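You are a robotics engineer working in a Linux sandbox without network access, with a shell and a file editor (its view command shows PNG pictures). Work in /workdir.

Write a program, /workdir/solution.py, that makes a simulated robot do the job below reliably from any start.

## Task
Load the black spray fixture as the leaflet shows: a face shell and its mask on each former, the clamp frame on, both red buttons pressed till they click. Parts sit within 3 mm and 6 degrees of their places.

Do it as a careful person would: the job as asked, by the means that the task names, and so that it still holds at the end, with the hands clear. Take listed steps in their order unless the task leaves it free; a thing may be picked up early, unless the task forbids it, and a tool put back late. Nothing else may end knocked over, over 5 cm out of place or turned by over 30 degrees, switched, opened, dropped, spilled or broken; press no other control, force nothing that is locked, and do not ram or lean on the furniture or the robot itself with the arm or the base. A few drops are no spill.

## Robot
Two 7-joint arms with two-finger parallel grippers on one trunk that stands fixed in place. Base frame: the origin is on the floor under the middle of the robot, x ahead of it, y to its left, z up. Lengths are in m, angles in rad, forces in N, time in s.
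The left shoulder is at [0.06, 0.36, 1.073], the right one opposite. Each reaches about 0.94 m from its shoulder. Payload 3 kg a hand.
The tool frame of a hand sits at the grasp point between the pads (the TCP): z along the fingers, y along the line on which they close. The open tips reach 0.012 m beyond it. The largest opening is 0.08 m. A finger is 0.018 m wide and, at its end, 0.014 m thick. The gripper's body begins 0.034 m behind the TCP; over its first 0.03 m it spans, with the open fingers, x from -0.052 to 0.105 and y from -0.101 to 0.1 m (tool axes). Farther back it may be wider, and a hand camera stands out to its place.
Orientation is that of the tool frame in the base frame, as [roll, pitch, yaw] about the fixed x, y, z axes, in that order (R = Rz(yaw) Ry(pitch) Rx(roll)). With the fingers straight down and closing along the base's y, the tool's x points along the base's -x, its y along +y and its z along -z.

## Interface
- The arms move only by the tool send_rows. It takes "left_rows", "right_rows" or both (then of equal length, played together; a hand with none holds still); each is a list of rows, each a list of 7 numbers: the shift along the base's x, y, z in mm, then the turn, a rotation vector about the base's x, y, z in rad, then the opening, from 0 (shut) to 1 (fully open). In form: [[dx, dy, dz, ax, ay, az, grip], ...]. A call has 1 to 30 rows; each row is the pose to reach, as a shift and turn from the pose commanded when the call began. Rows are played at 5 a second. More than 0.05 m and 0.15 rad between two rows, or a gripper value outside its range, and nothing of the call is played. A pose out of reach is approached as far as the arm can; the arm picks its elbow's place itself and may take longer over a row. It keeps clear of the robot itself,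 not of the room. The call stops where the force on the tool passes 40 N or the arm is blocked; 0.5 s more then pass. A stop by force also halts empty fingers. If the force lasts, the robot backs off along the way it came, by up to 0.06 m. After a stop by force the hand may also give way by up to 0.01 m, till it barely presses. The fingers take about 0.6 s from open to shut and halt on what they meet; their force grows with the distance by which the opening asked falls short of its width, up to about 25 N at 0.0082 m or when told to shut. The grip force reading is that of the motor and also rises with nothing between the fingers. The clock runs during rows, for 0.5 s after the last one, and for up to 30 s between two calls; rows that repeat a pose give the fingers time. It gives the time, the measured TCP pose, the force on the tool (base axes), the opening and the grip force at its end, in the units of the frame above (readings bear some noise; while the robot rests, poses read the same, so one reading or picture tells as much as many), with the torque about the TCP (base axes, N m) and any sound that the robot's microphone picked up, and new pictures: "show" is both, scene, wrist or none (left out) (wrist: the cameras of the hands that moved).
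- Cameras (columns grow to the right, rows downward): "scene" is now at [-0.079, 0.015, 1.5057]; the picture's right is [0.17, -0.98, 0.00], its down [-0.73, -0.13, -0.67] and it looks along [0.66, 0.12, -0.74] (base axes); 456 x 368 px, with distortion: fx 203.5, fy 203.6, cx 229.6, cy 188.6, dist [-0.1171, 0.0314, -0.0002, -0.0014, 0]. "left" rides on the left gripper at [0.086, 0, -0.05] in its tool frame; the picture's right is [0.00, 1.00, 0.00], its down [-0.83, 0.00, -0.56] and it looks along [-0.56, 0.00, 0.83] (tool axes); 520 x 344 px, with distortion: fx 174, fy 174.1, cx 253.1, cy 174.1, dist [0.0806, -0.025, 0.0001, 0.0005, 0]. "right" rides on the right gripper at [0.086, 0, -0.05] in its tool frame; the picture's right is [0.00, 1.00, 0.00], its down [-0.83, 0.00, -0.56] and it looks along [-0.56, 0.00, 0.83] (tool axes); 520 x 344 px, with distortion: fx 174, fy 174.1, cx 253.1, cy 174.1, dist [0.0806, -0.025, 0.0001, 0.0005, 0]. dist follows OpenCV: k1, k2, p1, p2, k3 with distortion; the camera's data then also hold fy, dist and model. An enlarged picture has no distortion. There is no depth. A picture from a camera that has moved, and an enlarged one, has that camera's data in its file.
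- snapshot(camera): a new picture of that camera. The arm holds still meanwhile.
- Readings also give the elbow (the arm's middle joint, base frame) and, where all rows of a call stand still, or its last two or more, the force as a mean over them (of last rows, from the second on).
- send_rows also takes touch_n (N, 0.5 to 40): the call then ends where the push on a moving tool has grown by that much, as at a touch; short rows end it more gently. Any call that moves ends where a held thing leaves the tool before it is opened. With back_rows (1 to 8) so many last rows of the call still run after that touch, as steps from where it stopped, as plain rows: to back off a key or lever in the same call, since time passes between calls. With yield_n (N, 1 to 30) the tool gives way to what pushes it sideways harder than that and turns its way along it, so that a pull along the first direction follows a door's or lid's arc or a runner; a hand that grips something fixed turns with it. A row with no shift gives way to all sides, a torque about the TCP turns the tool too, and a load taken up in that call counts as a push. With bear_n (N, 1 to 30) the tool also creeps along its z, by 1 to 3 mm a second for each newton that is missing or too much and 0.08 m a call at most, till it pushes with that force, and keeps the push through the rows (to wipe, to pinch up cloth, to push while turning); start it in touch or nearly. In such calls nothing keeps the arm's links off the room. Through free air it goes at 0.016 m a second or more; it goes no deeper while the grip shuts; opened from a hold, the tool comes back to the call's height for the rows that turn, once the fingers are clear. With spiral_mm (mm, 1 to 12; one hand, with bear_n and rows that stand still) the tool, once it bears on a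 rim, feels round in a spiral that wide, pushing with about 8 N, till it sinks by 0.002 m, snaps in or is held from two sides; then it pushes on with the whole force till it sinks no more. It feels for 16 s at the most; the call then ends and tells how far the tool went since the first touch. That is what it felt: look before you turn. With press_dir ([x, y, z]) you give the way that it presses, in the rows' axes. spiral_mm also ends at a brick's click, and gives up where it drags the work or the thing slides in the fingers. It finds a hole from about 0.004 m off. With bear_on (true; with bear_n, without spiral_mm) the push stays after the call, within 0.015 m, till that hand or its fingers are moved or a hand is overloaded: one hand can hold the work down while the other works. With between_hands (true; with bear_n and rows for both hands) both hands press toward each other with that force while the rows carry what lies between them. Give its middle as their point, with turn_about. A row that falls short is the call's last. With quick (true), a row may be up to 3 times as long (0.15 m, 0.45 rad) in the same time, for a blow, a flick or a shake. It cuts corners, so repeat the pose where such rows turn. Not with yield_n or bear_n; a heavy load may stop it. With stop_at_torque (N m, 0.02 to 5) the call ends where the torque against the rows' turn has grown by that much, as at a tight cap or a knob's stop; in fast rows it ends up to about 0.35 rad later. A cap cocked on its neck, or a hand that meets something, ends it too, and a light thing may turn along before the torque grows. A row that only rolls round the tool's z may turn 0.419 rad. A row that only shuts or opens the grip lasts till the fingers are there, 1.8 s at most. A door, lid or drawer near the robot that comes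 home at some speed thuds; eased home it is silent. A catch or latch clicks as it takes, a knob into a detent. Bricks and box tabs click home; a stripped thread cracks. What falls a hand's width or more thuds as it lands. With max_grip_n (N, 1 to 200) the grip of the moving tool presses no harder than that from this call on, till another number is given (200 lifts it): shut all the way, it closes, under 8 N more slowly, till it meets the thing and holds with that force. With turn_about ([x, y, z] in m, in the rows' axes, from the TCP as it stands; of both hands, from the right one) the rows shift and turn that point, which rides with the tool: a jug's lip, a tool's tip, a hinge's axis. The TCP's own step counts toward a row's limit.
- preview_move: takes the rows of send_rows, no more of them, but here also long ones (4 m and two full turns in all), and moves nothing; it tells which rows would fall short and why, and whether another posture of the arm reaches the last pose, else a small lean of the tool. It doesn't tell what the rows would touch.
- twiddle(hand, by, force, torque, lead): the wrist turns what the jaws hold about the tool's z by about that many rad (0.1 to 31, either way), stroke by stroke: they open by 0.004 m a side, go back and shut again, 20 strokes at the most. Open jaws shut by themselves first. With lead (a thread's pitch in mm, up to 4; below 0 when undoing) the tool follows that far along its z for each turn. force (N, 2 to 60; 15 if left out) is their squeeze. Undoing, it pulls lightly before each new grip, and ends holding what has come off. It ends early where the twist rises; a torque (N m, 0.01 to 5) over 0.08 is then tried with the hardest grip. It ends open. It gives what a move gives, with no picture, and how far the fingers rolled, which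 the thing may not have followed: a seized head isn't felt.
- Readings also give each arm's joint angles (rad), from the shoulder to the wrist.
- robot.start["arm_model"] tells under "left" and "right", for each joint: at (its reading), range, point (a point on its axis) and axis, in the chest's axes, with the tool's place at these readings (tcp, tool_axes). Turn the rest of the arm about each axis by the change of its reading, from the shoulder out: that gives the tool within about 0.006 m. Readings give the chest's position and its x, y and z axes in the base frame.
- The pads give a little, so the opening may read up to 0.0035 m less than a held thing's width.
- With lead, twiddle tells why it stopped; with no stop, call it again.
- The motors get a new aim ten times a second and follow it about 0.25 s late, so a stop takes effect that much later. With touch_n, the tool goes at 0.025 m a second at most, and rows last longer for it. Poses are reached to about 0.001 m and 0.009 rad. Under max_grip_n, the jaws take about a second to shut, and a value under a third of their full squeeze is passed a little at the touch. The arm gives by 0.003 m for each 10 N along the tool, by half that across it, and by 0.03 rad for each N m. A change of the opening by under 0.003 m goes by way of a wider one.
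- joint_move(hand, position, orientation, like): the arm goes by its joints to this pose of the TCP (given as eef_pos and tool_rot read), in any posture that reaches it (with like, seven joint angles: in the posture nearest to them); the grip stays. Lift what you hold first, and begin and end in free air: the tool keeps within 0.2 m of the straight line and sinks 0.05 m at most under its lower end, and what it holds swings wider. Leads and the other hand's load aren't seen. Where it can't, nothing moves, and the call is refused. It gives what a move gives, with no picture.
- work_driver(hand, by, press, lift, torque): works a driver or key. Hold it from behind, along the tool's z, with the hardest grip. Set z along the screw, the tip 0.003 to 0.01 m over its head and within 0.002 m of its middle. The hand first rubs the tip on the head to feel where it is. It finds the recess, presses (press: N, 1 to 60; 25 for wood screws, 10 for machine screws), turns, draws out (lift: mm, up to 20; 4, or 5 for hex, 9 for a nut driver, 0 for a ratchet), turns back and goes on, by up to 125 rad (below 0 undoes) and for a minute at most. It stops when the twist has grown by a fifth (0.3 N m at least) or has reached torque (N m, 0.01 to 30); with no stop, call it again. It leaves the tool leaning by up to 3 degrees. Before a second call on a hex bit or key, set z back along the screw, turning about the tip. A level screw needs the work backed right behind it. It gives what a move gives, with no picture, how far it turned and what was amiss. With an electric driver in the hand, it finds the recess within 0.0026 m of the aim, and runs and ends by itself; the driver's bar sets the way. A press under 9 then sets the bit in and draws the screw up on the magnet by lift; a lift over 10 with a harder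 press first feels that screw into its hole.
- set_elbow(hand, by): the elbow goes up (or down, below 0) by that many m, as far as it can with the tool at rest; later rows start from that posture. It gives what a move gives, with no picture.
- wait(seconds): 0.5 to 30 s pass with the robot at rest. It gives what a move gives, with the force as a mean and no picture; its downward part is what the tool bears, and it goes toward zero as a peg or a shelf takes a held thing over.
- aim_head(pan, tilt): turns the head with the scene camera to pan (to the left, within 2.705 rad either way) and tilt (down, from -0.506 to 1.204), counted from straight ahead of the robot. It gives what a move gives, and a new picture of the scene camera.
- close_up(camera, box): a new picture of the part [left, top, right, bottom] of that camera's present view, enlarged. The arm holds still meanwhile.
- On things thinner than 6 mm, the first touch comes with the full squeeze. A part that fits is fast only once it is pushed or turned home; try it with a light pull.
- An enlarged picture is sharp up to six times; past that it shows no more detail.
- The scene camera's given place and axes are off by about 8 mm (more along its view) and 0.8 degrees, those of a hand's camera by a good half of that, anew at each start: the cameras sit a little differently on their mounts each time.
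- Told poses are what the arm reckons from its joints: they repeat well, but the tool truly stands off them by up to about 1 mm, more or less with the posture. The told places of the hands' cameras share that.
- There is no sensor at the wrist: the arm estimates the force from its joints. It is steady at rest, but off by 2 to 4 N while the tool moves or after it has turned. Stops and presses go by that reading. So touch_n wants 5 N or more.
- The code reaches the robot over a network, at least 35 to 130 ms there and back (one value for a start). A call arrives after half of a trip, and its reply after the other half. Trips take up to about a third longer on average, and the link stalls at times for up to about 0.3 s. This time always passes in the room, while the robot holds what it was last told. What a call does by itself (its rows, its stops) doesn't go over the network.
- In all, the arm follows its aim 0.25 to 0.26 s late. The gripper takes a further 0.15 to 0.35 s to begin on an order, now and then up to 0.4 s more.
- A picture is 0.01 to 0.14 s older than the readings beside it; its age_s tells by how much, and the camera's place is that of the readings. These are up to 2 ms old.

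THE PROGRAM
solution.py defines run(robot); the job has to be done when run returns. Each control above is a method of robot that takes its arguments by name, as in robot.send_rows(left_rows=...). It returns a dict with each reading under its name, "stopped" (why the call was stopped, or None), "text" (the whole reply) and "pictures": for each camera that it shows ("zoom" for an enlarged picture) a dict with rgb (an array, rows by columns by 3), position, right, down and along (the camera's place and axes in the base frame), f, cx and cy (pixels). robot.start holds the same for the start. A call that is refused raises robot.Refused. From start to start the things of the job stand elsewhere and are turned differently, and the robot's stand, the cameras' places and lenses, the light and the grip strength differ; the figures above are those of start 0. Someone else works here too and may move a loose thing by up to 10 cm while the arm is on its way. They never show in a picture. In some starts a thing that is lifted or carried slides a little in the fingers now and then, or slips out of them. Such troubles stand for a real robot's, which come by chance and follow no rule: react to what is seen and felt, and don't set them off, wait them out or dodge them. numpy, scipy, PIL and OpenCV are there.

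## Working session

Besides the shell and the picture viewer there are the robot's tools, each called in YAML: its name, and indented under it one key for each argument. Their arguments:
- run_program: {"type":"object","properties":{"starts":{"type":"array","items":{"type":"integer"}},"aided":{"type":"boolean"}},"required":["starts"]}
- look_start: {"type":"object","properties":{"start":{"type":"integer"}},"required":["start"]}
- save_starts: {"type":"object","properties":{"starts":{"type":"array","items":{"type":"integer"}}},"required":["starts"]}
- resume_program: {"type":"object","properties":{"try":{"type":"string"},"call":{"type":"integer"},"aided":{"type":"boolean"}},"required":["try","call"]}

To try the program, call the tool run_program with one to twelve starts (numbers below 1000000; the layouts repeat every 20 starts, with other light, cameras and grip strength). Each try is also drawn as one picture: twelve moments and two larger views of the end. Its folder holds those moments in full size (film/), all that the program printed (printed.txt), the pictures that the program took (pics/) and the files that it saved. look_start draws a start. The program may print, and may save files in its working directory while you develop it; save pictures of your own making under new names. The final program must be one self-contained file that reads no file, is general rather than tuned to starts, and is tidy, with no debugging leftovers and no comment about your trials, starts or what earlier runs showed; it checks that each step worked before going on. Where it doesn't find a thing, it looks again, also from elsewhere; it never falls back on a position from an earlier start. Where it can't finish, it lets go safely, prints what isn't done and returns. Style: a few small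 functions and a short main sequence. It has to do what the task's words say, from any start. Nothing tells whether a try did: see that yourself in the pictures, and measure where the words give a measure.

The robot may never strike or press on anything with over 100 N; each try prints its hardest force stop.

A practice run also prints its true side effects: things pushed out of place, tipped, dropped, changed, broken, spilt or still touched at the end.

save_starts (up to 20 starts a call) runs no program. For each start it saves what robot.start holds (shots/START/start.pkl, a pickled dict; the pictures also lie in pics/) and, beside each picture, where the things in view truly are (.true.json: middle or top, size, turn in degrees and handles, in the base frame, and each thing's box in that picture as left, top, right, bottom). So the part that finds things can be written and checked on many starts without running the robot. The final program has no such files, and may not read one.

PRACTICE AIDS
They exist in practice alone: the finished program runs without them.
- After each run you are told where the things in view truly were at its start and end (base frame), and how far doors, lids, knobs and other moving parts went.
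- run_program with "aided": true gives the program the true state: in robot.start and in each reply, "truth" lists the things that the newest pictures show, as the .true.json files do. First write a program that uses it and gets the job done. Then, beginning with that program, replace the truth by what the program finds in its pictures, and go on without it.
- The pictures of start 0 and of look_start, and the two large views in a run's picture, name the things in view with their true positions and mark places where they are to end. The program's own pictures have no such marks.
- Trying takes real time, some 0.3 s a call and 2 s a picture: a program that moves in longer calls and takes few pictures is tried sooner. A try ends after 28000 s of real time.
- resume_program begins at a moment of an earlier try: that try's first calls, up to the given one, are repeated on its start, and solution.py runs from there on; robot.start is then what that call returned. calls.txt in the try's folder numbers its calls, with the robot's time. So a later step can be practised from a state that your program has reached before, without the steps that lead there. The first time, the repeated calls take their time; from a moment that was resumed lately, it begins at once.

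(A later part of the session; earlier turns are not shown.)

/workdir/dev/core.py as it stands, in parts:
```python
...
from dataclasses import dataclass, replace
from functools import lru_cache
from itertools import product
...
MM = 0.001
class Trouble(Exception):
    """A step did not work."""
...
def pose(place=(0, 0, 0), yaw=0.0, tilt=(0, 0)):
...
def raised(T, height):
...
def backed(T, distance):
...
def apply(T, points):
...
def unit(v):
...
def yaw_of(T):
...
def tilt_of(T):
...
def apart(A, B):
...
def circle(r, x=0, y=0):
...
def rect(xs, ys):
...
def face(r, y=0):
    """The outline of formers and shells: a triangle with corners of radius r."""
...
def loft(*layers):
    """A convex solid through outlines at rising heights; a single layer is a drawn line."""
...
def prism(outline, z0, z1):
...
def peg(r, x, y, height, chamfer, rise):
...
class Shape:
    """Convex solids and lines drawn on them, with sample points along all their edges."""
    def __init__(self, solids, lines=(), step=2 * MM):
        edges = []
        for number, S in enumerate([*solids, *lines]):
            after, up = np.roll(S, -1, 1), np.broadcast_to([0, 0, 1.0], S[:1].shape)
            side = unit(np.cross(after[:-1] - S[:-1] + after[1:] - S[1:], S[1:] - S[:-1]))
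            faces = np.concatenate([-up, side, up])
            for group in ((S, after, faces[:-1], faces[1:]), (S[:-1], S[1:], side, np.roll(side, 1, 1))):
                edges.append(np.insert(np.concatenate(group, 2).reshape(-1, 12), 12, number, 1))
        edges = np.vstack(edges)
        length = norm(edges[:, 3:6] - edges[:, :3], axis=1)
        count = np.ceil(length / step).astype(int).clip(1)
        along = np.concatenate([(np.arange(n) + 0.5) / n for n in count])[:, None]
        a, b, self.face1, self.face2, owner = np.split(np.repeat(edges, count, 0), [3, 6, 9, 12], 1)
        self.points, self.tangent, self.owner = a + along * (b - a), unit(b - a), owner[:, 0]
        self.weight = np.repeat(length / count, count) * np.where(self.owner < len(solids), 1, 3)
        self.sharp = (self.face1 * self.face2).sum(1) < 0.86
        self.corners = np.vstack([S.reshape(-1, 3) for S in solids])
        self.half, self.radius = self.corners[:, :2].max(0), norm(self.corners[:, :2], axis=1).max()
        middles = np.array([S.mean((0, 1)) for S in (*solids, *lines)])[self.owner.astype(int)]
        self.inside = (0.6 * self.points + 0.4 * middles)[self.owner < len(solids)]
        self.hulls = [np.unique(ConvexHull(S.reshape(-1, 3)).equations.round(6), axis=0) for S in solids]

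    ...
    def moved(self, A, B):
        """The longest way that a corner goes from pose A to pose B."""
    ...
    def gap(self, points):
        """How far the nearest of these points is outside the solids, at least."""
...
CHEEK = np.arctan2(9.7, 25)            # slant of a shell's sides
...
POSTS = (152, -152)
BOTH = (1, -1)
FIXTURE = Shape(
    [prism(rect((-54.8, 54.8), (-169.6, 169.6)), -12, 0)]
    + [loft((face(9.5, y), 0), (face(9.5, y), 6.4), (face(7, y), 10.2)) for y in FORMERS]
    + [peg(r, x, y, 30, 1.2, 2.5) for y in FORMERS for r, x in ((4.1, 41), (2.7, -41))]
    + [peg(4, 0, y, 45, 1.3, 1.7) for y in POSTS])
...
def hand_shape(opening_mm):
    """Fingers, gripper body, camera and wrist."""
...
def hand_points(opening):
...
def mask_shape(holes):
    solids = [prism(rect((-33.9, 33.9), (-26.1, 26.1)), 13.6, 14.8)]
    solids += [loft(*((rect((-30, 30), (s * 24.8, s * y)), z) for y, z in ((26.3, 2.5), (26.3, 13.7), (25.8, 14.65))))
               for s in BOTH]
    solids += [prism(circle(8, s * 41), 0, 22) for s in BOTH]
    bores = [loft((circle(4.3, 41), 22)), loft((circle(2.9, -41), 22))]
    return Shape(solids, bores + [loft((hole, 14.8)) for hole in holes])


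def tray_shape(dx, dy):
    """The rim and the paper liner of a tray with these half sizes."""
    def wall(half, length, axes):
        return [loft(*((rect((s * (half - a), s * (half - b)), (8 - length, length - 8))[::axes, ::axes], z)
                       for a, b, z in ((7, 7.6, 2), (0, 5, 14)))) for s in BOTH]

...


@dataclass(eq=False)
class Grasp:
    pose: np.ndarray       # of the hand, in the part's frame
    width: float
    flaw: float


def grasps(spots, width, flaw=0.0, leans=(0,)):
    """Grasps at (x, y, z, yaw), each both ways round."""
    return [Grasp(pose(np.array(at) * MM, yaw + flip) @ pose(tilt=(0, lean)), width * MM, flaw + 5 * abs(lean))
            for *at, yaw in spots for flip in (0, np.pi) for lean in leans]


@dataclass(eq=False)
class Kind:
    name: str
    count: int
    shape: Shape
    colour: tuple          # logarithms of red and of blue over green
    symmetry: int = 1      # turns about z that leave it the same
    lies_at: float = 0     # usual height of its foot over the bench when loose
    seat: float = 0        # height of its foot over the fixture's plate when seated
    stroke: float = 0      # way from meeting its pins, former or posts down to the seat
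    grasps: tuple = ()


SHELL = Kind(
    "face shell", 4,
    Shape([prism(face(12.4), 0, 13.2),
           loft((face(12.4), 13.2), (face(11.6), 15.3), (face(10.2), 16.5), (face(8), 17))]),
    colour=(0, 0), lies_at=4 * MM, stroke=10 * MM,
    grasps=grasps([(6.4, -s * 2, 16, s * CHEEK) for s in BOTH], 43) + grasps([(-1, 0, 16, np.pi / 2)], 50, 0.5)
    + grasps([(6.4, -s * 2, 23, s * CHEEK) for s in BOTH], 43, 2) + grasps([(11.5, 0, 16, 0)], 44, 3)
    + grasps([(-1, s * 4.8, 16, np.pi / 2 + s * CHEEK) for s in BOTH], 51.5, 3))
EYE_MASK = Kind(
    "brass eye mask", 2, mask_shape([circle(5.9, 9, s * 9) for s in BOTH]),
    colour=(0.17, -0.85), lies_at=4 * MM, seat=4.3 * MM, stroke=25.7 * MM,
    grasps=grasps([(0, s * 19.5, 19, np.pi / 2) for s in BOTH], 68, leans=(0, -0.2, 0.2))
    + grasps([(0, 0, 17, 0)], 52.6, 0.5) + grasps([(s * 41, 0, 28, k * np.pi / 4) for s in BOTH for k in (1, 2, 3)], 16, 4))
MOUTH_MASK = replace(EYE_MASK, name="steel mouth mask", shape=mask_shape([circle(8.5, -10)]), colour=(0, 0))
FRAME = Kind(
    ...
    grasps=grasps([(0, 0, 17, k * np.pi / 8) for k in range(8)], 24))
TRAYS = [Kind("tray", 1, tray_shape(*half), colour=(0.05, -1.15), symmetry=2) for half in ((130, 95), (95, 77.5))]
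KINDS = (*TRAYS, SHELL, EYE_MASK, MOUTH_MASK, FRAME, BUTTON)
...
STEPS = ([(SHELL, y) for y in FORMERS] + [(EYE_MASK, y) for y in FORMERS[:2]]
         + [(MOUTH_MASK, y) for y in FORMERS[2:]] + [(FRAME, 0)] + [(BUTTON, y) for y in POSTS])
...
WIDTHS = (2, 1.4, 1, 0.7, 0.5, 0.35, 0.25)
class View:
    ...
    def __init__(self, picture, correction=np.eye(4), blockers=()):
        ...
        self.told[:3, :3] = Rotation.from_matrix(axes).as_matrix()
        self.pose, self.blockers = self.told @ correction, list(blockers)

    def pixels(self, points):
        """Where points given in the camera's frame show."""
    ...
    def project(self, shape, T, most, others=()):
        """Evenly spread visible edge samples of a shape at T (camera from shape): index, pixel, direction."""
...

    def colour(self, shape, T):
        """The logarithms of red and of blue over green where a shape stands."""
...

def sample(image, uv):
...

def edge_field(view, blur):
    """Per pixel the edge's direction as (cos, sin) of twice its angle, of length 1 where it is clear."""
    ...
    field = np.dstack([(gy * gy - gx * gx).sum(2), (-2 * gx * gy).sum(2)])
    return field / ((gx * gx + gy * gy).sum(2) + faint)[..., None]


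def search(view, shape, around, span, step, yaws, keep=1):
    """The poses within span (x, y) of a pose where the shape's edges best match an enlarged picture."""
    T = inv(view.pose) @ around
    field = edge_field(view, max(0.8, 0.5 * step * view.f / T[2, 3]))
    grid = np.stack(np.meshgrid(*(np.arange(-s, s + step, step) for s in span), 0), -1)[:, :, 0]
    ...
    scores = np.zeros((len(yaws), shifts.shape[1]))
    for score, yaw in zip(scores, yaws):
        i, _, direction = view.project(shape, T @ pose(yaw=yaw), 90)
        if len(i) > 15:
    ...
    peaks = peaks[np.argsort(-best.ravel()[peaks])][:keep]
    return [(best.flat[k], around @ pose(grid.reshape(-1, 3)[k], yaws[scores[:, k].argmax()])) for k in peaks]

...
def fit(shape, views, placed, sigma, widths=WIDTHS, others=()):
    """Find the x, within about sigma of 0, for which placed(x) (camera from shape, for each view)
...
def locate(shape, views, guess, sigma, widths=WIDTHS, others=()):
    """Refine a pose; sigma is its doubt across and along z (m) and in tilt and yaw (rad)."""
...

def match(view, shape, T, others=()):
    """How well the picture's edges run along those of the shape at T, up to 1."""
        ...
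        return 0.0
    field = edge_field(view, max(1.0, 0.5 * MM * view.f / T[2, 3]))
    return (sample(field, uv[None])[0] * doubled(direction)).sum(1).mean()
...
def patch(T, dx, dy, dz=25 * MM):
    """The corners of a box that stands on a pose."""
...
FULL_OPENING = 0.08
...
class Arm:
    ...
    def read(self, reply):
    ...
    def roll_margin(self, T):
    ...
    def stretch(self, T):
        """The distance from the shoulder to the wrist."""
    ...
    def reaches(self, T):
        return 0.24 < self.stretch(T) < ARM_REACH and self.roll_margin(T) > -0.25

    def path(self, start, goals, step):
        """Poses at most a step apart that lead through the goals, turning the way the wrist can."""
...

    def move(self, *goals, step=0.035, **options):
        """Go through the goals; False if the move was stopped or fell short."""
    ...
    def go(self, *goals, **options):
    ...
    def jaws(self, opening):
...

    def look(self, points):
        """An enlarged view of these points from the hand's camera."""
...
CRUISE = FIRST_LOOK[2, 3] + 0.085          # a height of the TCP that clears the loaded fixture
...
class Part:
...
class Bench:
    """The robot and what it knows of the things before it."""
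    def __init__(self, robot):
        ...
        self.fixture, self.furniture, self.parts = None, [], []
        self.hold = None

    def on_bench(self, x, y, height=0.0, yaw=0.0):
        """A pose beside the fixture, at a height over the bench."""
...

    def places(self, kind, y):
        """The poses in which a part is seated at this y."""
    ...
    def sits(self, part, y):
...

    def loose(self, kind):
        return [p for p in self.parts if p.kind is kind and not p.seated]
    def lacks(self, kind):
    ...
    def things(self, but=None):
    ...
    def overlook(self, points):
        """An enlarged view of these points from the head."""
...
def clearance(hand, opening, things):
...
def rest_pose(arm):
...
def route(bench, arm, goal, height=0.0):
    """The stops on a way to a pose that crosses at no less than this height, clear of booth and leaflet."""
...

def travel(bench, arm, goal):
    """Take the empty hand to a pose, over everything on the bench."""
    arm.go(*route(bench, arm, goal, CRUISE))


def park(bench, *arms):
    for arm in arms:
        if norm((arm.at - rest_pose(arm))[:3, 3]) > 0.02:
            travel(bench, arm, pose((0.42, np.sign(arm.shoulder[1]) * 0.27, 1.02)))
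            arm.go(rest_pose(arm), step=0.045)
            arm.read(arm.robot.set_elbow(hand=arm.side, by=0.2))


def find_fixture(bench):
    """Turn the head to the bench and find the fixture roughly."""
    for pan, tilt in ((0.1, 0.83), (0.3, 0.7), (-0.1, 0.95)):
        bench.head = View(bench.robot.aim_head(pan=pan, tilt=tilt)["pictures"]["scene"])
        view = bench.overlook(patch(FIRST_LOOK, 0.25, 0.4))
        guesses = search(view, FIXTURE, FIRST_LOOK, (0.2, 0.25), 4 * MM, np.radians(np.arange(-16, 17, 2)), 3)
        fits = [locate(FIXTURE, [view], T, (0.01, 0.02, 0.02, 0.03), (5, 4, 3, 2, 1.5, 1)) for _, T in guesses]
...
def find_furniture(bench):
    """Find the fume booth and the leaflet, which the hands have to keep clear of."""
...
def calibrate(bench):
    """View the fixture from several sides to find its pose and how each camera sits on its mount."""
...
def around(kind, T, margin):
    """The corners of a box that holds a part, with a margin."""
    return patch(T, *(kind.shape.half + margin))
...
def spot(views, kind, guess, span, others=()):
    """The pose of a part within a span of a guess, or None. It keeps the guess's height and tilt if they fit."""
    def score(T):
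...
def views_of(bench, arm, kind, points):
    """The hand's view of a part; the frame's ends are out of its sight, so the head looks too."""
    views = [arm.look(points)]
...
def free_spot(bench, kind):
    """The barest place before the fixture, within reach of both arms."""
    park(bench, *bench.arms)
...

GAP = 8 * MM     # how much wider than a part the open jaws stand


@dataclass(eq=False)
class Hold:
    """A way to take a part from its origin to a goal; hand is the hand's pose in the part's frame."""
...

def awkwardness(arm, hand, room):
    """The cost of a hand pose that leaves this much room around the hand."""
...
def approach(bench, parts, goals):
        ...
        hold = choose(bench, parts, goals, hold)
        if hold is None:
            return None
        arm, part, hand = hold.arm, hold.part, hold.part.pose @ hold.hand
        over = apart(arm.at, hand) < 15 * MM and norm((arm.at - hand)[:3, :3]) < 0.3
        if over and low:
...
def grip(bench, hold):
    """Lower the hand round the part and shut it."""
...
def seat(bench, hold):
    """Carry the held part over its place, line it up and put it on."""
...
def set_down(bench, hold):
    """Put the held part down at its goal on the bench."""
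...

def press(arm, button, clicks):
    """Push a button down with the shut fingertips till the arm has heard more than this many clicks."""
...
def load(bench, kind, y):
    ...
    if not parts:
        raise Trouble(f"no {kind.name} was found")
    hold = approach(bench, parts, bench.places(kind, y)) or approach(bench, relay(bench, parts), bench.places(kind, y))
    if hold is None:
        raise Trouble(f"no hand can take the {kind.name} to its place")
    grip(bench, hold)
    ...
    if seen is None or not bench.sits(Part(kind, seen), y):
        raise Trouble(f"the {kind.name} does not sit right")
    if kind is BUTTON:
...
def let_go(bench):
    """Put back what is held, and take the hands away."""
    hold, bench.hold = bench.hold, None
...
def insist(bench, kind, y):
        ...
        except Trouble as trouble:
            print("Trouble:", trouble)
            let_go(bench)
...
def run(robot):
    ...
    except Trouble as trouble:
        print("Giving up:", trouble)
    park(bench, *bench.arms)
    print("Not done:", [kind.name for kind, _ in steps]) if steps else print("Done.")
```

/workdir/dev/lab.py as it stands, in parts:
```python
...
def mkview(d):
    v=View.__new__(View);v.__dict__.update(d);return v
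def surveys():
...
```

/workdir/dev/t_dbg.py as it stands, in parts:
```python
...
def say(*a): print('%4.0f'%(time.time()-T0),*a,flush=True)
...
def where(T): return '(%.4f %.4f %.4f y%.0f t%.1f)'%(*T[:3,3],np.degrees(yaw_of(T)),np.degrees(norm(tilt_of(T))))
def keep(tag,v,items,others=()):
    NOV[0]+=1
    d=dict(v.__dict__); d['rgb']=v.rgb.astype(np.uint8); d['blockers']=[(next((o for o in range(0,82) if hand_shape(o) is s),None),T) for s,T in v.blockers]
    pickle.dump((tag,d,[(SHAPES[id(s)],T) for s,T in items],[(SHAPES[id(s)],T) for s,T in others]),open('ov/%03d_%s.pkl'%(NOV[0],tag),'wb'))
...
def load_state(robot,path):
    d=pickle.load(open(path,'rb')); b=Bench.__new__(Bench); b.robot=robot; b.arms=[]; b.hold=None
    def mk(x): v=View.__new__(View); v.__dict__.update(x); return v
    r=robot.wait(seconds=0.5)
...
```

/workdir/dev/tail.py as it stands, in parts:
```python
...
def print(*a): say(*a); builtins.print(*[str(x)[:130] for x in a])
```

```bash
cd /workdir/dev; mkdir -p bak; cp -r src bak/src_016; python3 - <<'E'
def sub(f,a,b,n=1):
    s=open('src/'+f).read(); assert s.count(a)>=1,(f,a); open('src/'+f,'w').write(s.replace(a,b,n))
def between(f,a,b,new):
    s=open('src/'+f).read(); i=s.index(a); j=s.index(b,i) if b else len(s); open('src/'+f,'w').write(s[:i]+new+s[j:])

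# ---- shapes
between('a_shapes.py','''    bores = [loft''','def tray_shape','''    bores = [loft((circle(r, x), z)) for r, x in ((4.3, 41), (2.9, -41)) for z in (0, 22)]
    return Shape(solids, bores + [loft((hole, z)) for hole in holes for z in (13.6, 14.8)])


''')
between('a_shapes.py','''@dataclass(eq=False)
class Grasp''','TRAYS = ','''@dataclass(eq=False)
class Grasp:
    pose: np.ndarray       # of the hand, in the part's frame
    width: float
    lean: float
    flaw: float


def grasps(spots, z, waist, width, flaw=0.0, leans=(0, -0.8, 0.8, np.pi)):
    """Grasps at (x, y, yaw) with the TCP at height z, each both ways round and leaning about the waist's height."""
    return [Grasp(backed(pose(np.array([x, y, waist]) * MM, yaw + flip) @ pose(tilt=(0, lean)), (z - waist) * MM),
                  width * MM, abs(lean), flaw + min(5 * abs(lean), 4))
            for x, y, yaw in spots for flip in (0, np.pi) for lean in leans]


@dataclass(eq=False)
class Kind:
    name: str
    count: int
    shape: Shape
    colour: tuple          # logarithms of red and of blue over green
    symmetry: int = 1      # turns about z that leave it the same
    lies_at: float = 0     # usual height of its foot over the bench when loose
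    seat: float = 0        # height of its foot over the fixture's plate when seated
    stroke: float = 0      # way from meeting its pins, former or posts down to the seat
    grasps: tuple = ()


SQUARE, FLAT = np.pi / 2, (0, np.pi)
CHEEKS = [(6.4, -s * 2, s * CHEEK) for s in BOTH]
SHELL = Kind(
    "face shell", 4,
    Shape([prism(face(12.4), 0, 13.2),
           loft((face(12.4), 13.2), (face(11.6), 15.3), (face(10.2), 16.5), (face(8), 17))], [loft((face(10.4), 0))]),
    colour=(0, 0), lies_at=4 * MM, stroke=10 * MM,
    grasps=grasps(CHEEKS, 16, 8.5, 43) + grasps([(-1, 0, SQUARE)], 16, 8.5, 50, 0.5)
    + grasps(CHEEKS, 23, 8.5, 43, 2, FLAT) + grasps([(-1, 0, SQUARE)], 23, 8.5, 50, 2.5, FLAT)
    + grasps([(11.5, 0, 0)], 16, 8.5, 44, 3) + grasps([(-1, s * 4.8, SQUARE + s * CHEEK) for s in BOTH], 16, 8.5, 51.5, 3))
EYE_MASK = Kind(
    "brass eye mask", 2, mask_shape([circle(5.9, 9, s * 9) for s in BOTH]),
    colour=(0.17, -0.85), lies_at=4 * MM, seat=4.3 * MM, stroke=25.7 * MM,
    grasps=grasps([(0, s * 19.5, SQUARE) for s in BOTH], 19, 12.5, 68, 0, (0, -0.2, 0.2, -0.8, 0.8, np.pi))
    + grasps([(0, 0, 0)], 17, 10, 52.6, 0.5)
    + grasps([(s * 41, 0, k * np.pi / 4) for s in BOTH for k in (1, 2, 3)], 28, 12.5, 16, 4, FLAT))
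MOUTH_MASK = replace(EYE_MASK, name="steel mouth mask", shape=mask_shape([circle(8.5, -10)]), colour=(0, 0))
FRAME = Kind(
    "clamp frame", 1,
    Shape([prism(rect((s * 22.6, s * 31), (-139.7, 139.7)), 0, 14) for s in BOTH]
          + [prism(rect((-22.6, 22.6), (s * 132, s * 139.7)), 0, 14) for s in BOTH]
          + [prism(circle(13, 0, y), 0, 14) for y in POSTS],
          [loft((circle(4.35, 0, y), 14)) for y in POSTS]),
    colour=(-0.38, 0.33), symmetry=2, lies_at=12 * MM, seat=19 * MM, stroke=26 * MM,
    grasps=grasps([(0, 0, SQUARE)], 15, 7, 62, 0, [0]) + grasps([(s * 26.8, 0, SQUARE) for s in BOTH], 15, 7, 8.4, 1, [0])
    + grasps([(0, s * 20, SQUARE) for s in BOTH], 19, 7, 62, 3, [0]))
BUTTON = Kind(
    "red button", 2, Shape([peg(12, 0, 0, 22, 3, 3)], [loft((circle(4.3), 0))]),
    colour=(1.2, 0.1), symmetry=16, seat=34.5 * MM, stroke=10.5 * MM,
    grasps=grasps([(0, 0, k * np.pi / 8) for k in range(8)], 18, 11, 24))
''')
sub('a_shapes.py','''        self.half, self.radius''','''        self.middle = (self.corners.min(0) + self.corners.max(0)) / 2
        self.half, self.radius''')

# ---- vision
sub('b_vision.py','''        self.pose, self.blockers = self.told @ correction, list(blockers)
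''','''        self.pose, self.blockers = self.told @ correction, list(blockers)
        self.heed = np.ones((*self.rgb.shape[:2], 1), np.float32)
''')
sub('b_vision.py','''    def colour(self''','''    def ignore(self, things):
        """Pay no heed to the edges of known things."""
        for shape, T in things:
            T = inv(self.pose) @ T
            for uv in self.project(shape, T, 3000)[1]:
                cv2.circle(self.heed, tuple(uv.round().astype(int)), int(2.5 * MM * self.f / norm(T[:3, 3])) + 1, 0, -1)

    def colour(self''')
sub('b_vision.py','def edge_field(','@lru_cache(8)\ndef edge_field(')
sub('b_vision.py','return field / ((gx','return view.heed * field / ((gx')
sub('b_vision.py','''yaws, keep=1):
    """The poses within span (x, y) of a pose where the shape's edges best match an enlarged picture."""
    T = inv(view.pose) @ around
''','''yaws, keep=1, tumble=np.eye(4)):
    """The poses within span (x, y) of a pose where the shape's edges best match an enlarged picture."""
    T, turns = inv(view.pose) @ around, [pose(yaw=yaw) @ tumble for yaw in yaws]
''')
sub('b_vision.py','for score, yaw in zip(scores, yaws):','for score, turn in zip(scores, turns):')
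sub('b_vision.py','T @ pose(yaw=yaw)','T @ turn',2)
sub('b_vision.py','around @ pose(grid.reshape(-1, 3)[k], yaws[scores[:, k].argmax()]))','around @ pose(grid.reshape(-1, 3)[k]) @ turns[scores[:, k].argmax()])')
sub('b_vision.py','def match(view, shape, T, others=()):','def match(view, shape, T, others=(), blur=0.5 * MM):')
sub('b_vision.py','max(1.0, 0.5 * MM * view.f / T[2, 3]))','max(1.0, round(2 * blur * view.f / T[2, 3]) / 2))')

# ---- arm
sub('c_arm.py','''self.roll_margin(T) > -0.25
''','''self.roll_margin(T) > -0.25 and T[2, 2] > 0.6
''')
between('c_arm.py','    def move(','    def go(','''    def send(self, poses, **options):
        """Play the poses as rows; tells whether the hand got to the last one."""
        rows = [[*((T - self.at)[:3, 3] / MM), *Rotation.from_matrix(T[:3, :3] @ self.at[:3, :3].T).as_rotvec(),
                 self.opening / FULL_OPENING] for T in poses]
        self.read(self.robot.send_rows(**{self.side + "_rows": np.array(rows).tolist()}, **options))
        return not self.reply["stopped"] and norm((self.at - poses[-1])[:3, 3]) < 10 * MM

    def move(self, *goals, step=0.035, **options):
        """Go through the goals; False if the move was stopped or keeps falling short."""
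        poses = self.path(self.at, goals, step)
        for first in range(0, len(poses), 22):
            leg = poses[first:first + 22]
            if not self.send(leg, **options):
                if self.reply["stopped"] or not self.send(self.path(self.at, leg[-1:], step)[:22], **options):
                    return False
        return True

''')
sub('c_arm.py','''    def look(self''','''    def raise_elbow(self):
        self.read(self.robot.set_elbow(hand=self.side, by=0.2))

    def look(self''')

# ---- bench
sub('d_bench.py','''        self.hold = None
''','''        self.wanted, self.hold = None, None     # the part that a hand went for, and the hold on it
''')
sub('d_bench.py','''    def places(self''','''    def floor(self, T):
        """The height of what lies under a pose: a tray's floor, the mat before the fixture, or the bench."""
        x, y, _ = apply(inv(self.fixture), T[:3, 3])
        in_tray = any((abs(inv(p.pose) @ T)[:2, 3] < p.kind.shape.half).all() for p in self.parts if p.kind in TRAYS)
        return self.on_bench(0, 0, 4 * MM if in_tray else 3 * MM if x < -0.07 and y > -0.19 else 0)[2, 3]

    def places(self''')
sub('d_bench.py','''    def loose(self''','''    def to_do(self):
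        return [(kind, y) for kind, y in STEPS if not any(p.seated and p.kind is kind and self.sits(p, y) for p in self.parts)]

    def loose(self''')
between('d_bench.py','def travel(','def find_fixture','''def travel(bench, arm, goal):
    """Take the empty hand to a pose, over everything on the bench; beside furniture with the elbow up."""
    if goal[2, 3] < CRUISE + 0.05 and clearance(goal, FULL_OPENING, bench.furniture) < 0.07:
        arm.go(*route(bench, arm, raised(goal, 0.1), CRUISE))
        arm.raise_elbow()
        arm.go(goal, step=0.02)
    else:
        arm.go(*route(bench, arm, goal, CRUISE))


def park(bench, *arms):
    for arm in arms:
        if norm((arm.at - rest_pose(arm))[:3, 3]) > 0.02:
            travel(bench, arm, pose((0.42, np.sign(arm.shoulder[1]) * 0.27, 1.02)))
            arm.go(rest_pose(arm), step=0.045)
            arm.raise_elbow()


''')
sub('a_shapes.py','colour=(0.05, -1.15), symmetry=2)','colour=(0.05, -1.15), symmetry=2)')
E
cat > src/e_parts.py <<'E'


# ---------------------------------------------------------------- finding the parts

TILES = [(x, y) for x in (-0.14, 0.17) for y in (-0.29, 0.01, 0.31)]     # beside the fixture, covering the bench


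def middle_of(kind, T):
    return pose(apply(T, kind.shape.middle))


def around(kind, T, margin):
    """The corners of a box that holds a part, with a margin."""
    return patch(T, *(kind.shape.half + margin))


def has_colour(view, kind, T):
    return norm(view.colour(kind.shape, T) - kind.colour) < 0.45


def likeness(views, kind, T, others=()):
    return min(match(view, kind.shape, T, others) * has_colour(view, kind, T) for view in views)


def is_new(bench, kind, T):
    return all(norm(middle_of(kind, T) - middle_of(kind, p.pose)) > 0.7 * min(kind.shape.half)
               for p in bench.parts if p.kind.name == kind.name)


def scan(view, kind, middle, span, step, keep, tilt=(0, 0)):
    """Scored poses within a span of the middle that have the edges and the colour of a part with this tilt."""
    turn = 2 * np.pi / (kind.symmetry if norm(tilt) in FLAT else 1)
    yaws = np.linspace(0, turn, max(1, int(turn * kind.shape.radius / step / 1.5)), endpoint=False)
    tumble = pose(kind.shape.middle, tilt=tilt) @ pose(-kind.shape.middle)
    return [hit for hit in search(view, kind.shape, middle, (span, span), step, yaws, keep, tumble)
            if has_colour(view, kind, hit[1])]


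def resting(bench, kind, T):
    """A seen pose, put flat on what is under it if it nearly is."""
    flat = pose((*T[:2, 3], bench.on_bench(0, 0)[2, 3] if kind in TRAYS else bench.floor(T)), yaw_of(T))
    return flat if kind.shape.moved(T, flat) < 6 * MM else T


def spot(views, kind, guess, span, others=()):
    """The pose of a part within a span of a guess, or None. It keeps the guess's height and tilt if they fit."""
    score = partial(likeness, views, kind, others=others)
    guesses = [guess] + [T for _, T in scan(views[-1], kind, guess, span, 2 * MM, 2)]
    if kind in (EYE_MASK, MOUTH_MASK):
        guesses += [T @ pose(yaw=np.pi) for T in guesses[1:2]]
    level = max((locate(kind.shape, views, T, (5 * MM, 0.3 * MM, 0.007, 0.1), others=others)[0] for T in guesses), key=score)
    free, _ = locate(kind.shape, views, level, (5 * MM, 4 * MM, 0.1, 0.1), others=others)
    best = free if score(free) > score(level) + 0.1 else level
    return best if score(best) > 0.5 else None


def views_of(bench, arm, kind, points):
    """The hand's view of a part; the frame's ends are out of its sight, so the head looks too."""
    views = [arm.look(points)]
    if kind is FRAME:
        views.append(bench.overlook(points))
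        views[1].blockers.append((hand_shape(round(arm.width / MM)), inv(views[1].pose) @ arm.at))
    return views


def hand_view(bench, points, aside=0.0):
    """A view of these points from high above, by the hand that is nearer to them."""
    arm = min(bench.arms, key=lambda a: norm(a.shoulder - points.mean(0)))
    x, y, _ = apply(inv(bench.fixture), points.mean(0))
    park(bench, *(a for a in bench.arms if a is not arm))
    travel(bench, arm, bench.on_bench(np.clip(x, -0.2, 0.08), np.clip(y, -0.35, 0.24) + aside, 0.2))
    return arm.look(points)


def overview(bench, look):
    """Views that cover the bench, each with its middle."""
    park(bench, *bench.arms)
    return [(T, look(patch(T, 0.2, 0.21))) for T in (bench.on_bench(x, y) for x, y in TILES)]


def hints(tiles, kind, tilts):
    """Rough poses of a part in these views, the likeliest first, each with the view."""
    step = 3 * MM if kind.shape.radius < 0.1 else 4.5 * MM
    hits = [(*hit, view) for T, view in tiles for tilt in tilts
            for hit in scan(view, kind, raised(T, kind.lies_at), 0.16, step, 10, tilt)]
    return [hit[1:] for hit in sorted(hits, key=lambda hit: -hit[0])]


def confirm(bench, kind, T):
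    """Note a loose part if the head sees it close to this pose."""
    if bench.lacks(kind) and is_new(bench, kind, T):
        T = spot([bench.overlook(around(kind, T, 25 * MM))], kind, resting(bench, kind, T), 10 * MM)
        if T is not None and is_new(bench, kind, T):
            bench.parts.append(Part(kind, T))


def survey(bench):
    """Find the parts as they were laid out."""
    tiles = overview(bench, bench.overlook)
    for kind in KINDS:
        for T, _ in hints(tiles, kind, [(0, 0)])[:10]:
            confirm(bench, kind, T)


def triangulate(views, kind, T, eye):
    """Fit a rough pose, whose distance from the eye is in doubt, to other views."""
    ray = unit(eye - T[:3, 3])
    T = max((pose(ray * way) @ T for way in np.arange(-12, 80, 4) * MM),
            key=lambda T: sum(match(view, kind.shape, T, blur=1.5 * MM) for view in views))
    return locate(kind.shape, views, T, (6 * MM, 6 * MM, 0.25, 0.25), (4, 3, 3, 2, *WIDTHS))[0]


def hunt(bench, kind, look):
    """Find parts that were moved or fell, however they lie, by two views of each likely place."""
    ways = np.arange(6 if kind.symmetry == 1 else 1) * np.pi / 3
    tilts = [(0, 0), (np.pi, 0)] + [(t * np.cos(way), t * np.sin(way)) for t in (0.5, SQUARE, 2.6) for way in ways]
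    tiles = overview(bench, look)
    for _, view in tiles:
        view.ignore(bench.things())
    rest = hints(tiles, kind, tilts if kind.shape.radius < 0.1 else tilts[:1])
    for _ in range(6):
        if not rest or not bench.lacks(kind):
            return
        place = middle_of(kind, rest[0][0])
        here, rest = ([h for h in rest if (apart(middle_of(kind, h[0]), place) < 20 * MM) == near] for near in (True, False))
        views = [hand_view(bench, patch(place, *kind.shape.radius + (0.05, 0.03)), s * 0.06) for s in BOTH]
        fits = [triangulate(views, kind, T, view.pose[:3, 3]) for T, view in here[:14]]
        best = max(fits, key=partial(likeness, views, kind, others=bench.things()))
        if likeness(views, kind, best, bench.things()) > 0.58 and is_new(bench, kind, best):
            bench.parts.append(Part(kind, best))


def review(bench):
    """See that the loose parts are where they were, and hunt for the others: from the head, then from the hands."""
    last = [p for p in bench.parts if not p.seated and p is not bench.wanted]
    bench.parts = [p for p in bench.parts if p.seated]
    for part in last:
        confirm(bench, part.kind, part.pose)
    for kind, look in product(KINDS, (bench.overlook, partial(hand_view, bench))):
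        if bench.lacks(kind):
            hunt(bench, kind, look)


def free_spot(bench, kind):
    """The barest place before the fixture, within reach of both arms."""
    park(bench, *bench.arms)
    spots = [bench.on_bench(x, y, 3 * MM) for x in (-0.13, -0.16, -0.19) for y in np.linspace(-0.16, 0.04, 11)]
    view = bench.overlook(np.vstack([around(kind, T, 40 * MM) for T in spots]))
    edges = norm(edge_field(view, 2.0), axis=2)
    dx, dy = kind.shape.half + 30 * MM
    floor = np.reshape(np.meshgrid(np.linspace(-dx, dx, 40), np.linspace(-dy, dy, 40), 0), (3, -1)).T
    return min(spots, key=lambda T: sample(edges, view.pixels(apply(inv(view.pose) @ T, floor))[None]).mean())
E
sed -i 's/^from functools import lru_cache/from functools import lru_cache, partial/' src/a_shapes.py
python3 - <<'E'
def sub(f,a,b,n=1):
    s=open('src/'+f).read(); assert s.count(a)>=1,(f,a); open('src/'+f,'w').write(s.replace(a,b,n))
def between(f,a,b,new):
    s=open('src/'+f).read(); i=s.index(a); j=s.index(b,i) if b else len(s); open('src/'+f,'w').write(s[:i]+new+s[j:])
between('f_handle.py','def awkwardness(','        if hold is None:','''def awkwardness(bench, arm, part, hand, opening):
    """The cost of a hand pose at a part, from the room round the hand and the arm's posture."""
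    if not arm.reaches(hand):
        return np.inf
    room = min(apply(hand, hand_points(opening))[:, 2].min() - bench.on_bench(0, 0)[2, 3],
               clearance(hand, opening, bench.things(but=part)), clearance(hand, opening, bench.furniture) / 4)
    if room < 0.5 * MM:
        return np.inf
    return (3 * max(0, 1 - room / (4 * MM)) + 2 * max(0, 0.25 - arm.roll_margin(hand))
            + 10 * max(0, arm.stretch(hand) - 0.62) + 0.15 * abs(yaw_of(hand)))


def choose(bench, parts, goals, lean, last):
    """The best way to take one of these parts to one of these goals, or None; the last choice is favoured."""
    best, least = None, np.inf
    for part, arm, grasp in product(parts, bench.arms, parts[0].kind.grasps):
        cost = grasp.flaw + 0.3 * (apart(part.pose, arm.at) > 0.3)
        cost -= 1.5 * (last is not None and (arm, part, grasp) == (last.arm, last.part, last.grasp))
        if grasp.lean <= lean and cost < least:
            cost += awkwardness(bench, arm, part, part.pose @ grasp.pose, grasp.width + GAP)
            for goal in goals:
                if cost < least and (total := cost + awkwardness(bench, arm, part, goal @ grasp.pose, grasp.width + GAP)) < least:
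                    best, least = Hold(arm, part, grasp, grasp.pose, part.pose, goal), total
    return best


def approach(bench, parts, goals, lean):
    """Bring a hand just over one of the parts, looking at it on the way; None if no grasp of that lean will do."""
    hold, low = None, False
    for _ in range(8):
        hold = choose(bench, parts, goals, lean, hold)
''')
sub('f_handle.py','''        over = apart(arm.at, hand) < 15 * MM and''','''        bench.wanted = part
        over = apart(inv(hand) @ arm.at, np.eye(4)) < 15 * MM and''')
sub('f_handle.py','''def press(''','''def hand_over(bench, hold, place):
    """Pass a part that is held from below to the other hand; gives that hand's hold, bound for the place."""
    giver, part = hold.arm, hold.part
    taker, side = next(a for a in bench.arms if a is not giver), np.sign(giver.shoulder[1])
    give = pose(MEETING, tilt=(-side * SQUARE, 0))
    part.pose = give @ inv(hold.hand)

    def cost(grasp):
        hand = part.pose @ grasp.pose
        room = clearance(hand, grasp.width + GAP, [(hand_shape(round(giver.width / MM)), give)])
        return grasp.flaw + 10 * grasp.lean + 100 * (room < 2 * MM) + 5 * hand[2, 0]

    grasp = min(part.kind.grasps, key=cost)
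    take = part.pose @ grasp.pose
    taken = Hold(taker, part, grasp, grasp.pose, *[place @ pose(yaw=-yaw_of(grasp.pose))] * 2)
    taker.opening = min(grasp.width + GAP, FULL_OPENING)
    for arm, hand in ((giver, give), (taker, take)):
        aside = backed(hand, 0.14)
        travel(bench, arm, pose(aside[:3, 3], yaw_of(aside)))
        arm.go(aside, backed(hand, 0.04 * (arm is taker)))
    part.pose = giver.at @ inv(hold.hand)
    grip(bench, taken)
    giver.jaws(hold.grasp.width + GAP)
    giver.go(backed(give, 0.04), backed(give, 0.14), step=0.02)
    park(bench, giver)
    taker.go(pose(take[:3, 3]))
    return taken


def press(''')
sub('f_handle.py','''GAP = 8 * MM     # how much wider than a part the open jaws stand
''','''GAP = 8 * MM                 # how much wider than a part the open jaws stand
MEETING = (0.45, 0, 0.96)    # where the hands pass a part
''')
E
cat > src/g_job.py <<'E'


# ---------------------------------------------------------------- the job

def relay(bench, parts):
    """Put one of the parts down upright in the open, from where it can be taken to its place."""
    kind = parts[0].kind
    place = free_spot(bench, kind)
    turned = [place @ pose(yaw=yaw) for yaw in np.arange(-2, 2.1, 0.5)]
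    tipped = [T @ pose(tilt=(0.4 * np.cos(way), 0.4 * np.sin(way))) for T in turned[::2] for way in np.arange(8) * np.pi / 4]
    tipped = [raised(T, place[2, 3] - apply(T, kind.shape.corners)[:, 2].min()) for T in tipped]
    for goals, lean in (([place], 0.3), (turned, 1), (tipped, 1), ([p.pose for p in parts if p.pose[2, 2] < 0], np.pi)):
        if hold := approach(bench, parts, goals, lean):
            grip(bench, hold)
            set_down(bench, hand_over(bench, hold, place) if hold.grasp.lean > 1 else hold)
            hold.part.pose = pose((*hold.part.pose[:2, 3], place[2, 3]), yaw_of(hold.part.pose))
            return [hold.part]
    raise Trouble(f"no hand can take the {kind.name}")


def load(bench, kind, y):
    """Put a part of this kind on its place, and see that it sits. One that lies on the fixture goes first."""
    parts = [p for p in bench.loose(kind) if FIXTURE.gap(apply(inv(bench.fixture) @ p.pose, kind.shape.points)) < 20 * MM]
    parts, places = parts or bench.loose(kind), bench.places(kind, y)
    if not parts:
        raise Trouble(f"no {kind.name} was found")
    hold = approach(bench, parts, places, 0.3) or approach(bench, relay(bench, parts), places, 0.3)
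    if hold is None:
        raise Trouble(f"no hand can take the {kind.name} to its place")
    grip(bench, hold)
    arm, part, clicks = hold.arm, hold.part, hold.arm.clicks
    seat(bench, hold)
    seen = spot(views_of(bench, arm, kind, around(kind, hold.goal, 10 * MM)), kind, hold.goal, 4 * MM, bench.things(but=part))
    if seen is None or not bench.sits(Part(kind, seen), y):
        raise Trouble(f"the {kind.name} does not sit right")
    if kind is BUTTON:
        press(arm, part, clicks)
    part.pose, part.seated = hold.goal, True


def let_go(bench):
    """Put back what is held, and take the hands away."""
    hold, bench.hold = bench.hold, None
    if hold and hold.arm.width > 3 * MM:
        hold.grasp.flaw += 1
        set_down(bench, replace(hold, goal=hold.origin))
    for arm in bench.arms:
        if arm.at[2, 3] < CRUISE:
            arm.jaws(max(arm.opening, arm.width + GAP))
    park(bench, *bench.arms)


def work(bench):
    """Load the parts in their order; after a mishap, let go and look for them anew."""
    for attempt in range(12):
        try:
            if attempt:
                let_go(bench)
                review(bench)
            for kind, y in bench.to_do():
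                load(bench, kind, y)
            return
        except (Trouble, bench.robot.Refused) as trouble:
            print("Trouble:", trouble)


def run(robot):
    bench = Bench(robot)
    try:
        park(bench, *bench.arms)
        find_fixture(bench)
        calibrate(bench)
        find_furniture(bench)
        survey(bench)
        work(bench)
        let_go(bench)
    except (Trouble, robot.Refused) as trouble:
        print("Giving up:", trouble)
    left = [kind.name for kind, _ in bench.to_do()]
    print("Not done: " + ", ".join(left) if left else "The fixture is loaded.")
E
cat >> t_dbg.py <<'E'
_hand_view=hand_view; HV=[]
def hand_view(*a):
    v=_hand_view(*a); HV.append(v); return v
_triangulate=triangulate; TRI=[]
def triangulate(views,kind,T,eye):
    R=_triangulate(views,kind,T,eye)
    if not TRI or TRI[-1][0][0] is not views[0]: TRI.append((views,[]))
    TRI[-1][1].append((likeness(views,kind,R),R,T,eye)); return R
_hunt=hunt
def hunt(b,kind,look):
    say('HUNT',kind.name,'head' if look==b.overlook else 'hand'); TRI.clear(); n=len(b.parts)
    _hunt(b,kind,look)
    for views,fits in TRI:
        f=sorted(fits,key=lambda x:-x[0]); ns=[keep('hunt',v,[(kind.shape,f[0][1])],b.things()[:n+1]) for v in views]
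        pickle.dump(fits,open('ov/fits%03d.pk'%ns[0],'wb'))
        say(ns,'  place',where(f[0][1]),' '.join('%.2f@%.0f'%(x[0],np.degrees(norm(tilt_of(x[1])))) for x in f[:6]))
    say('  hunted',[where(p.pose) for p in b.parts[n:]])
_hints=hints; NH=[0]
def hints(tiles,kind,tilts):
    r=_hints(tiles,kind,tilts)
    if len(tilts)>1: say('  tiles',[keep('tile',v,[(kind.shape,T) for T,w in r[:20] if w is v]) for _,v in tiles])
    return r
_relay=relay
def relay(b,parts): say('RELAY'); return _relay(b,parts)
E
sed -i 's/b.arms=\[\]; b.hold=None/b.arms=[]; b.hold=b.wanted=None/; s/v.__dict__.update(x); return v/v.__dict__.update(x); v.heed=1; return v/' t_dbg.py
sed -i "s/d\['rgb'\]=v.rgb.astype(np.uint8);/d['rgb']=v.rgb.astype(np.uint8); d['heed']=np.uint8(v.heed);/" t_dbg.py
sed -i 's/v.__dict__.update(d);return v/v.__dict__.update(d);v.heed=np.float32(d.get("heed",1));return v/' lab.py
cat t_dbg.py quiet.py > tail.py; ./build.sh tail.py; wc -l core.py; grep -n "189.8\|18[0-9]\.\|19[0-9]\." ../runs/016_start3/calls.txt | cut -d: -f2 | tr '\n' ';'; ls ../runs/016_start3/*.pkl | xargs -n1 basename | tr '\n' ' '
```

```text
1150 core.py
125 180.4 s send_rows;126 182.8 s send_rows;127 184.5 s send_rows;128 189.8 s send_rows;129 190.9 s send_rows;130 194.3 s send_rows;131 196.1 s send_rows;132 196.9 s set_elbow;133 197.0 s close_up;134 197.1 s close_up;135 197.1 s close_up;136 197.2 s close_up;137 197.2 s close_up;138 197.3 s close_up;139 197.4 s close_up;140 197.8 s close_up;141 198.2 s close_up;142 198.4 s close_up;state_1.pkl state_2.pkl state_3.pkl state_4.pkl state_5.pkl state_6.pkl state_7.pkl state_t1.pkl state_t4.pkl state_t5.pkl state_t6.pkl state_t7.pkl 
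```

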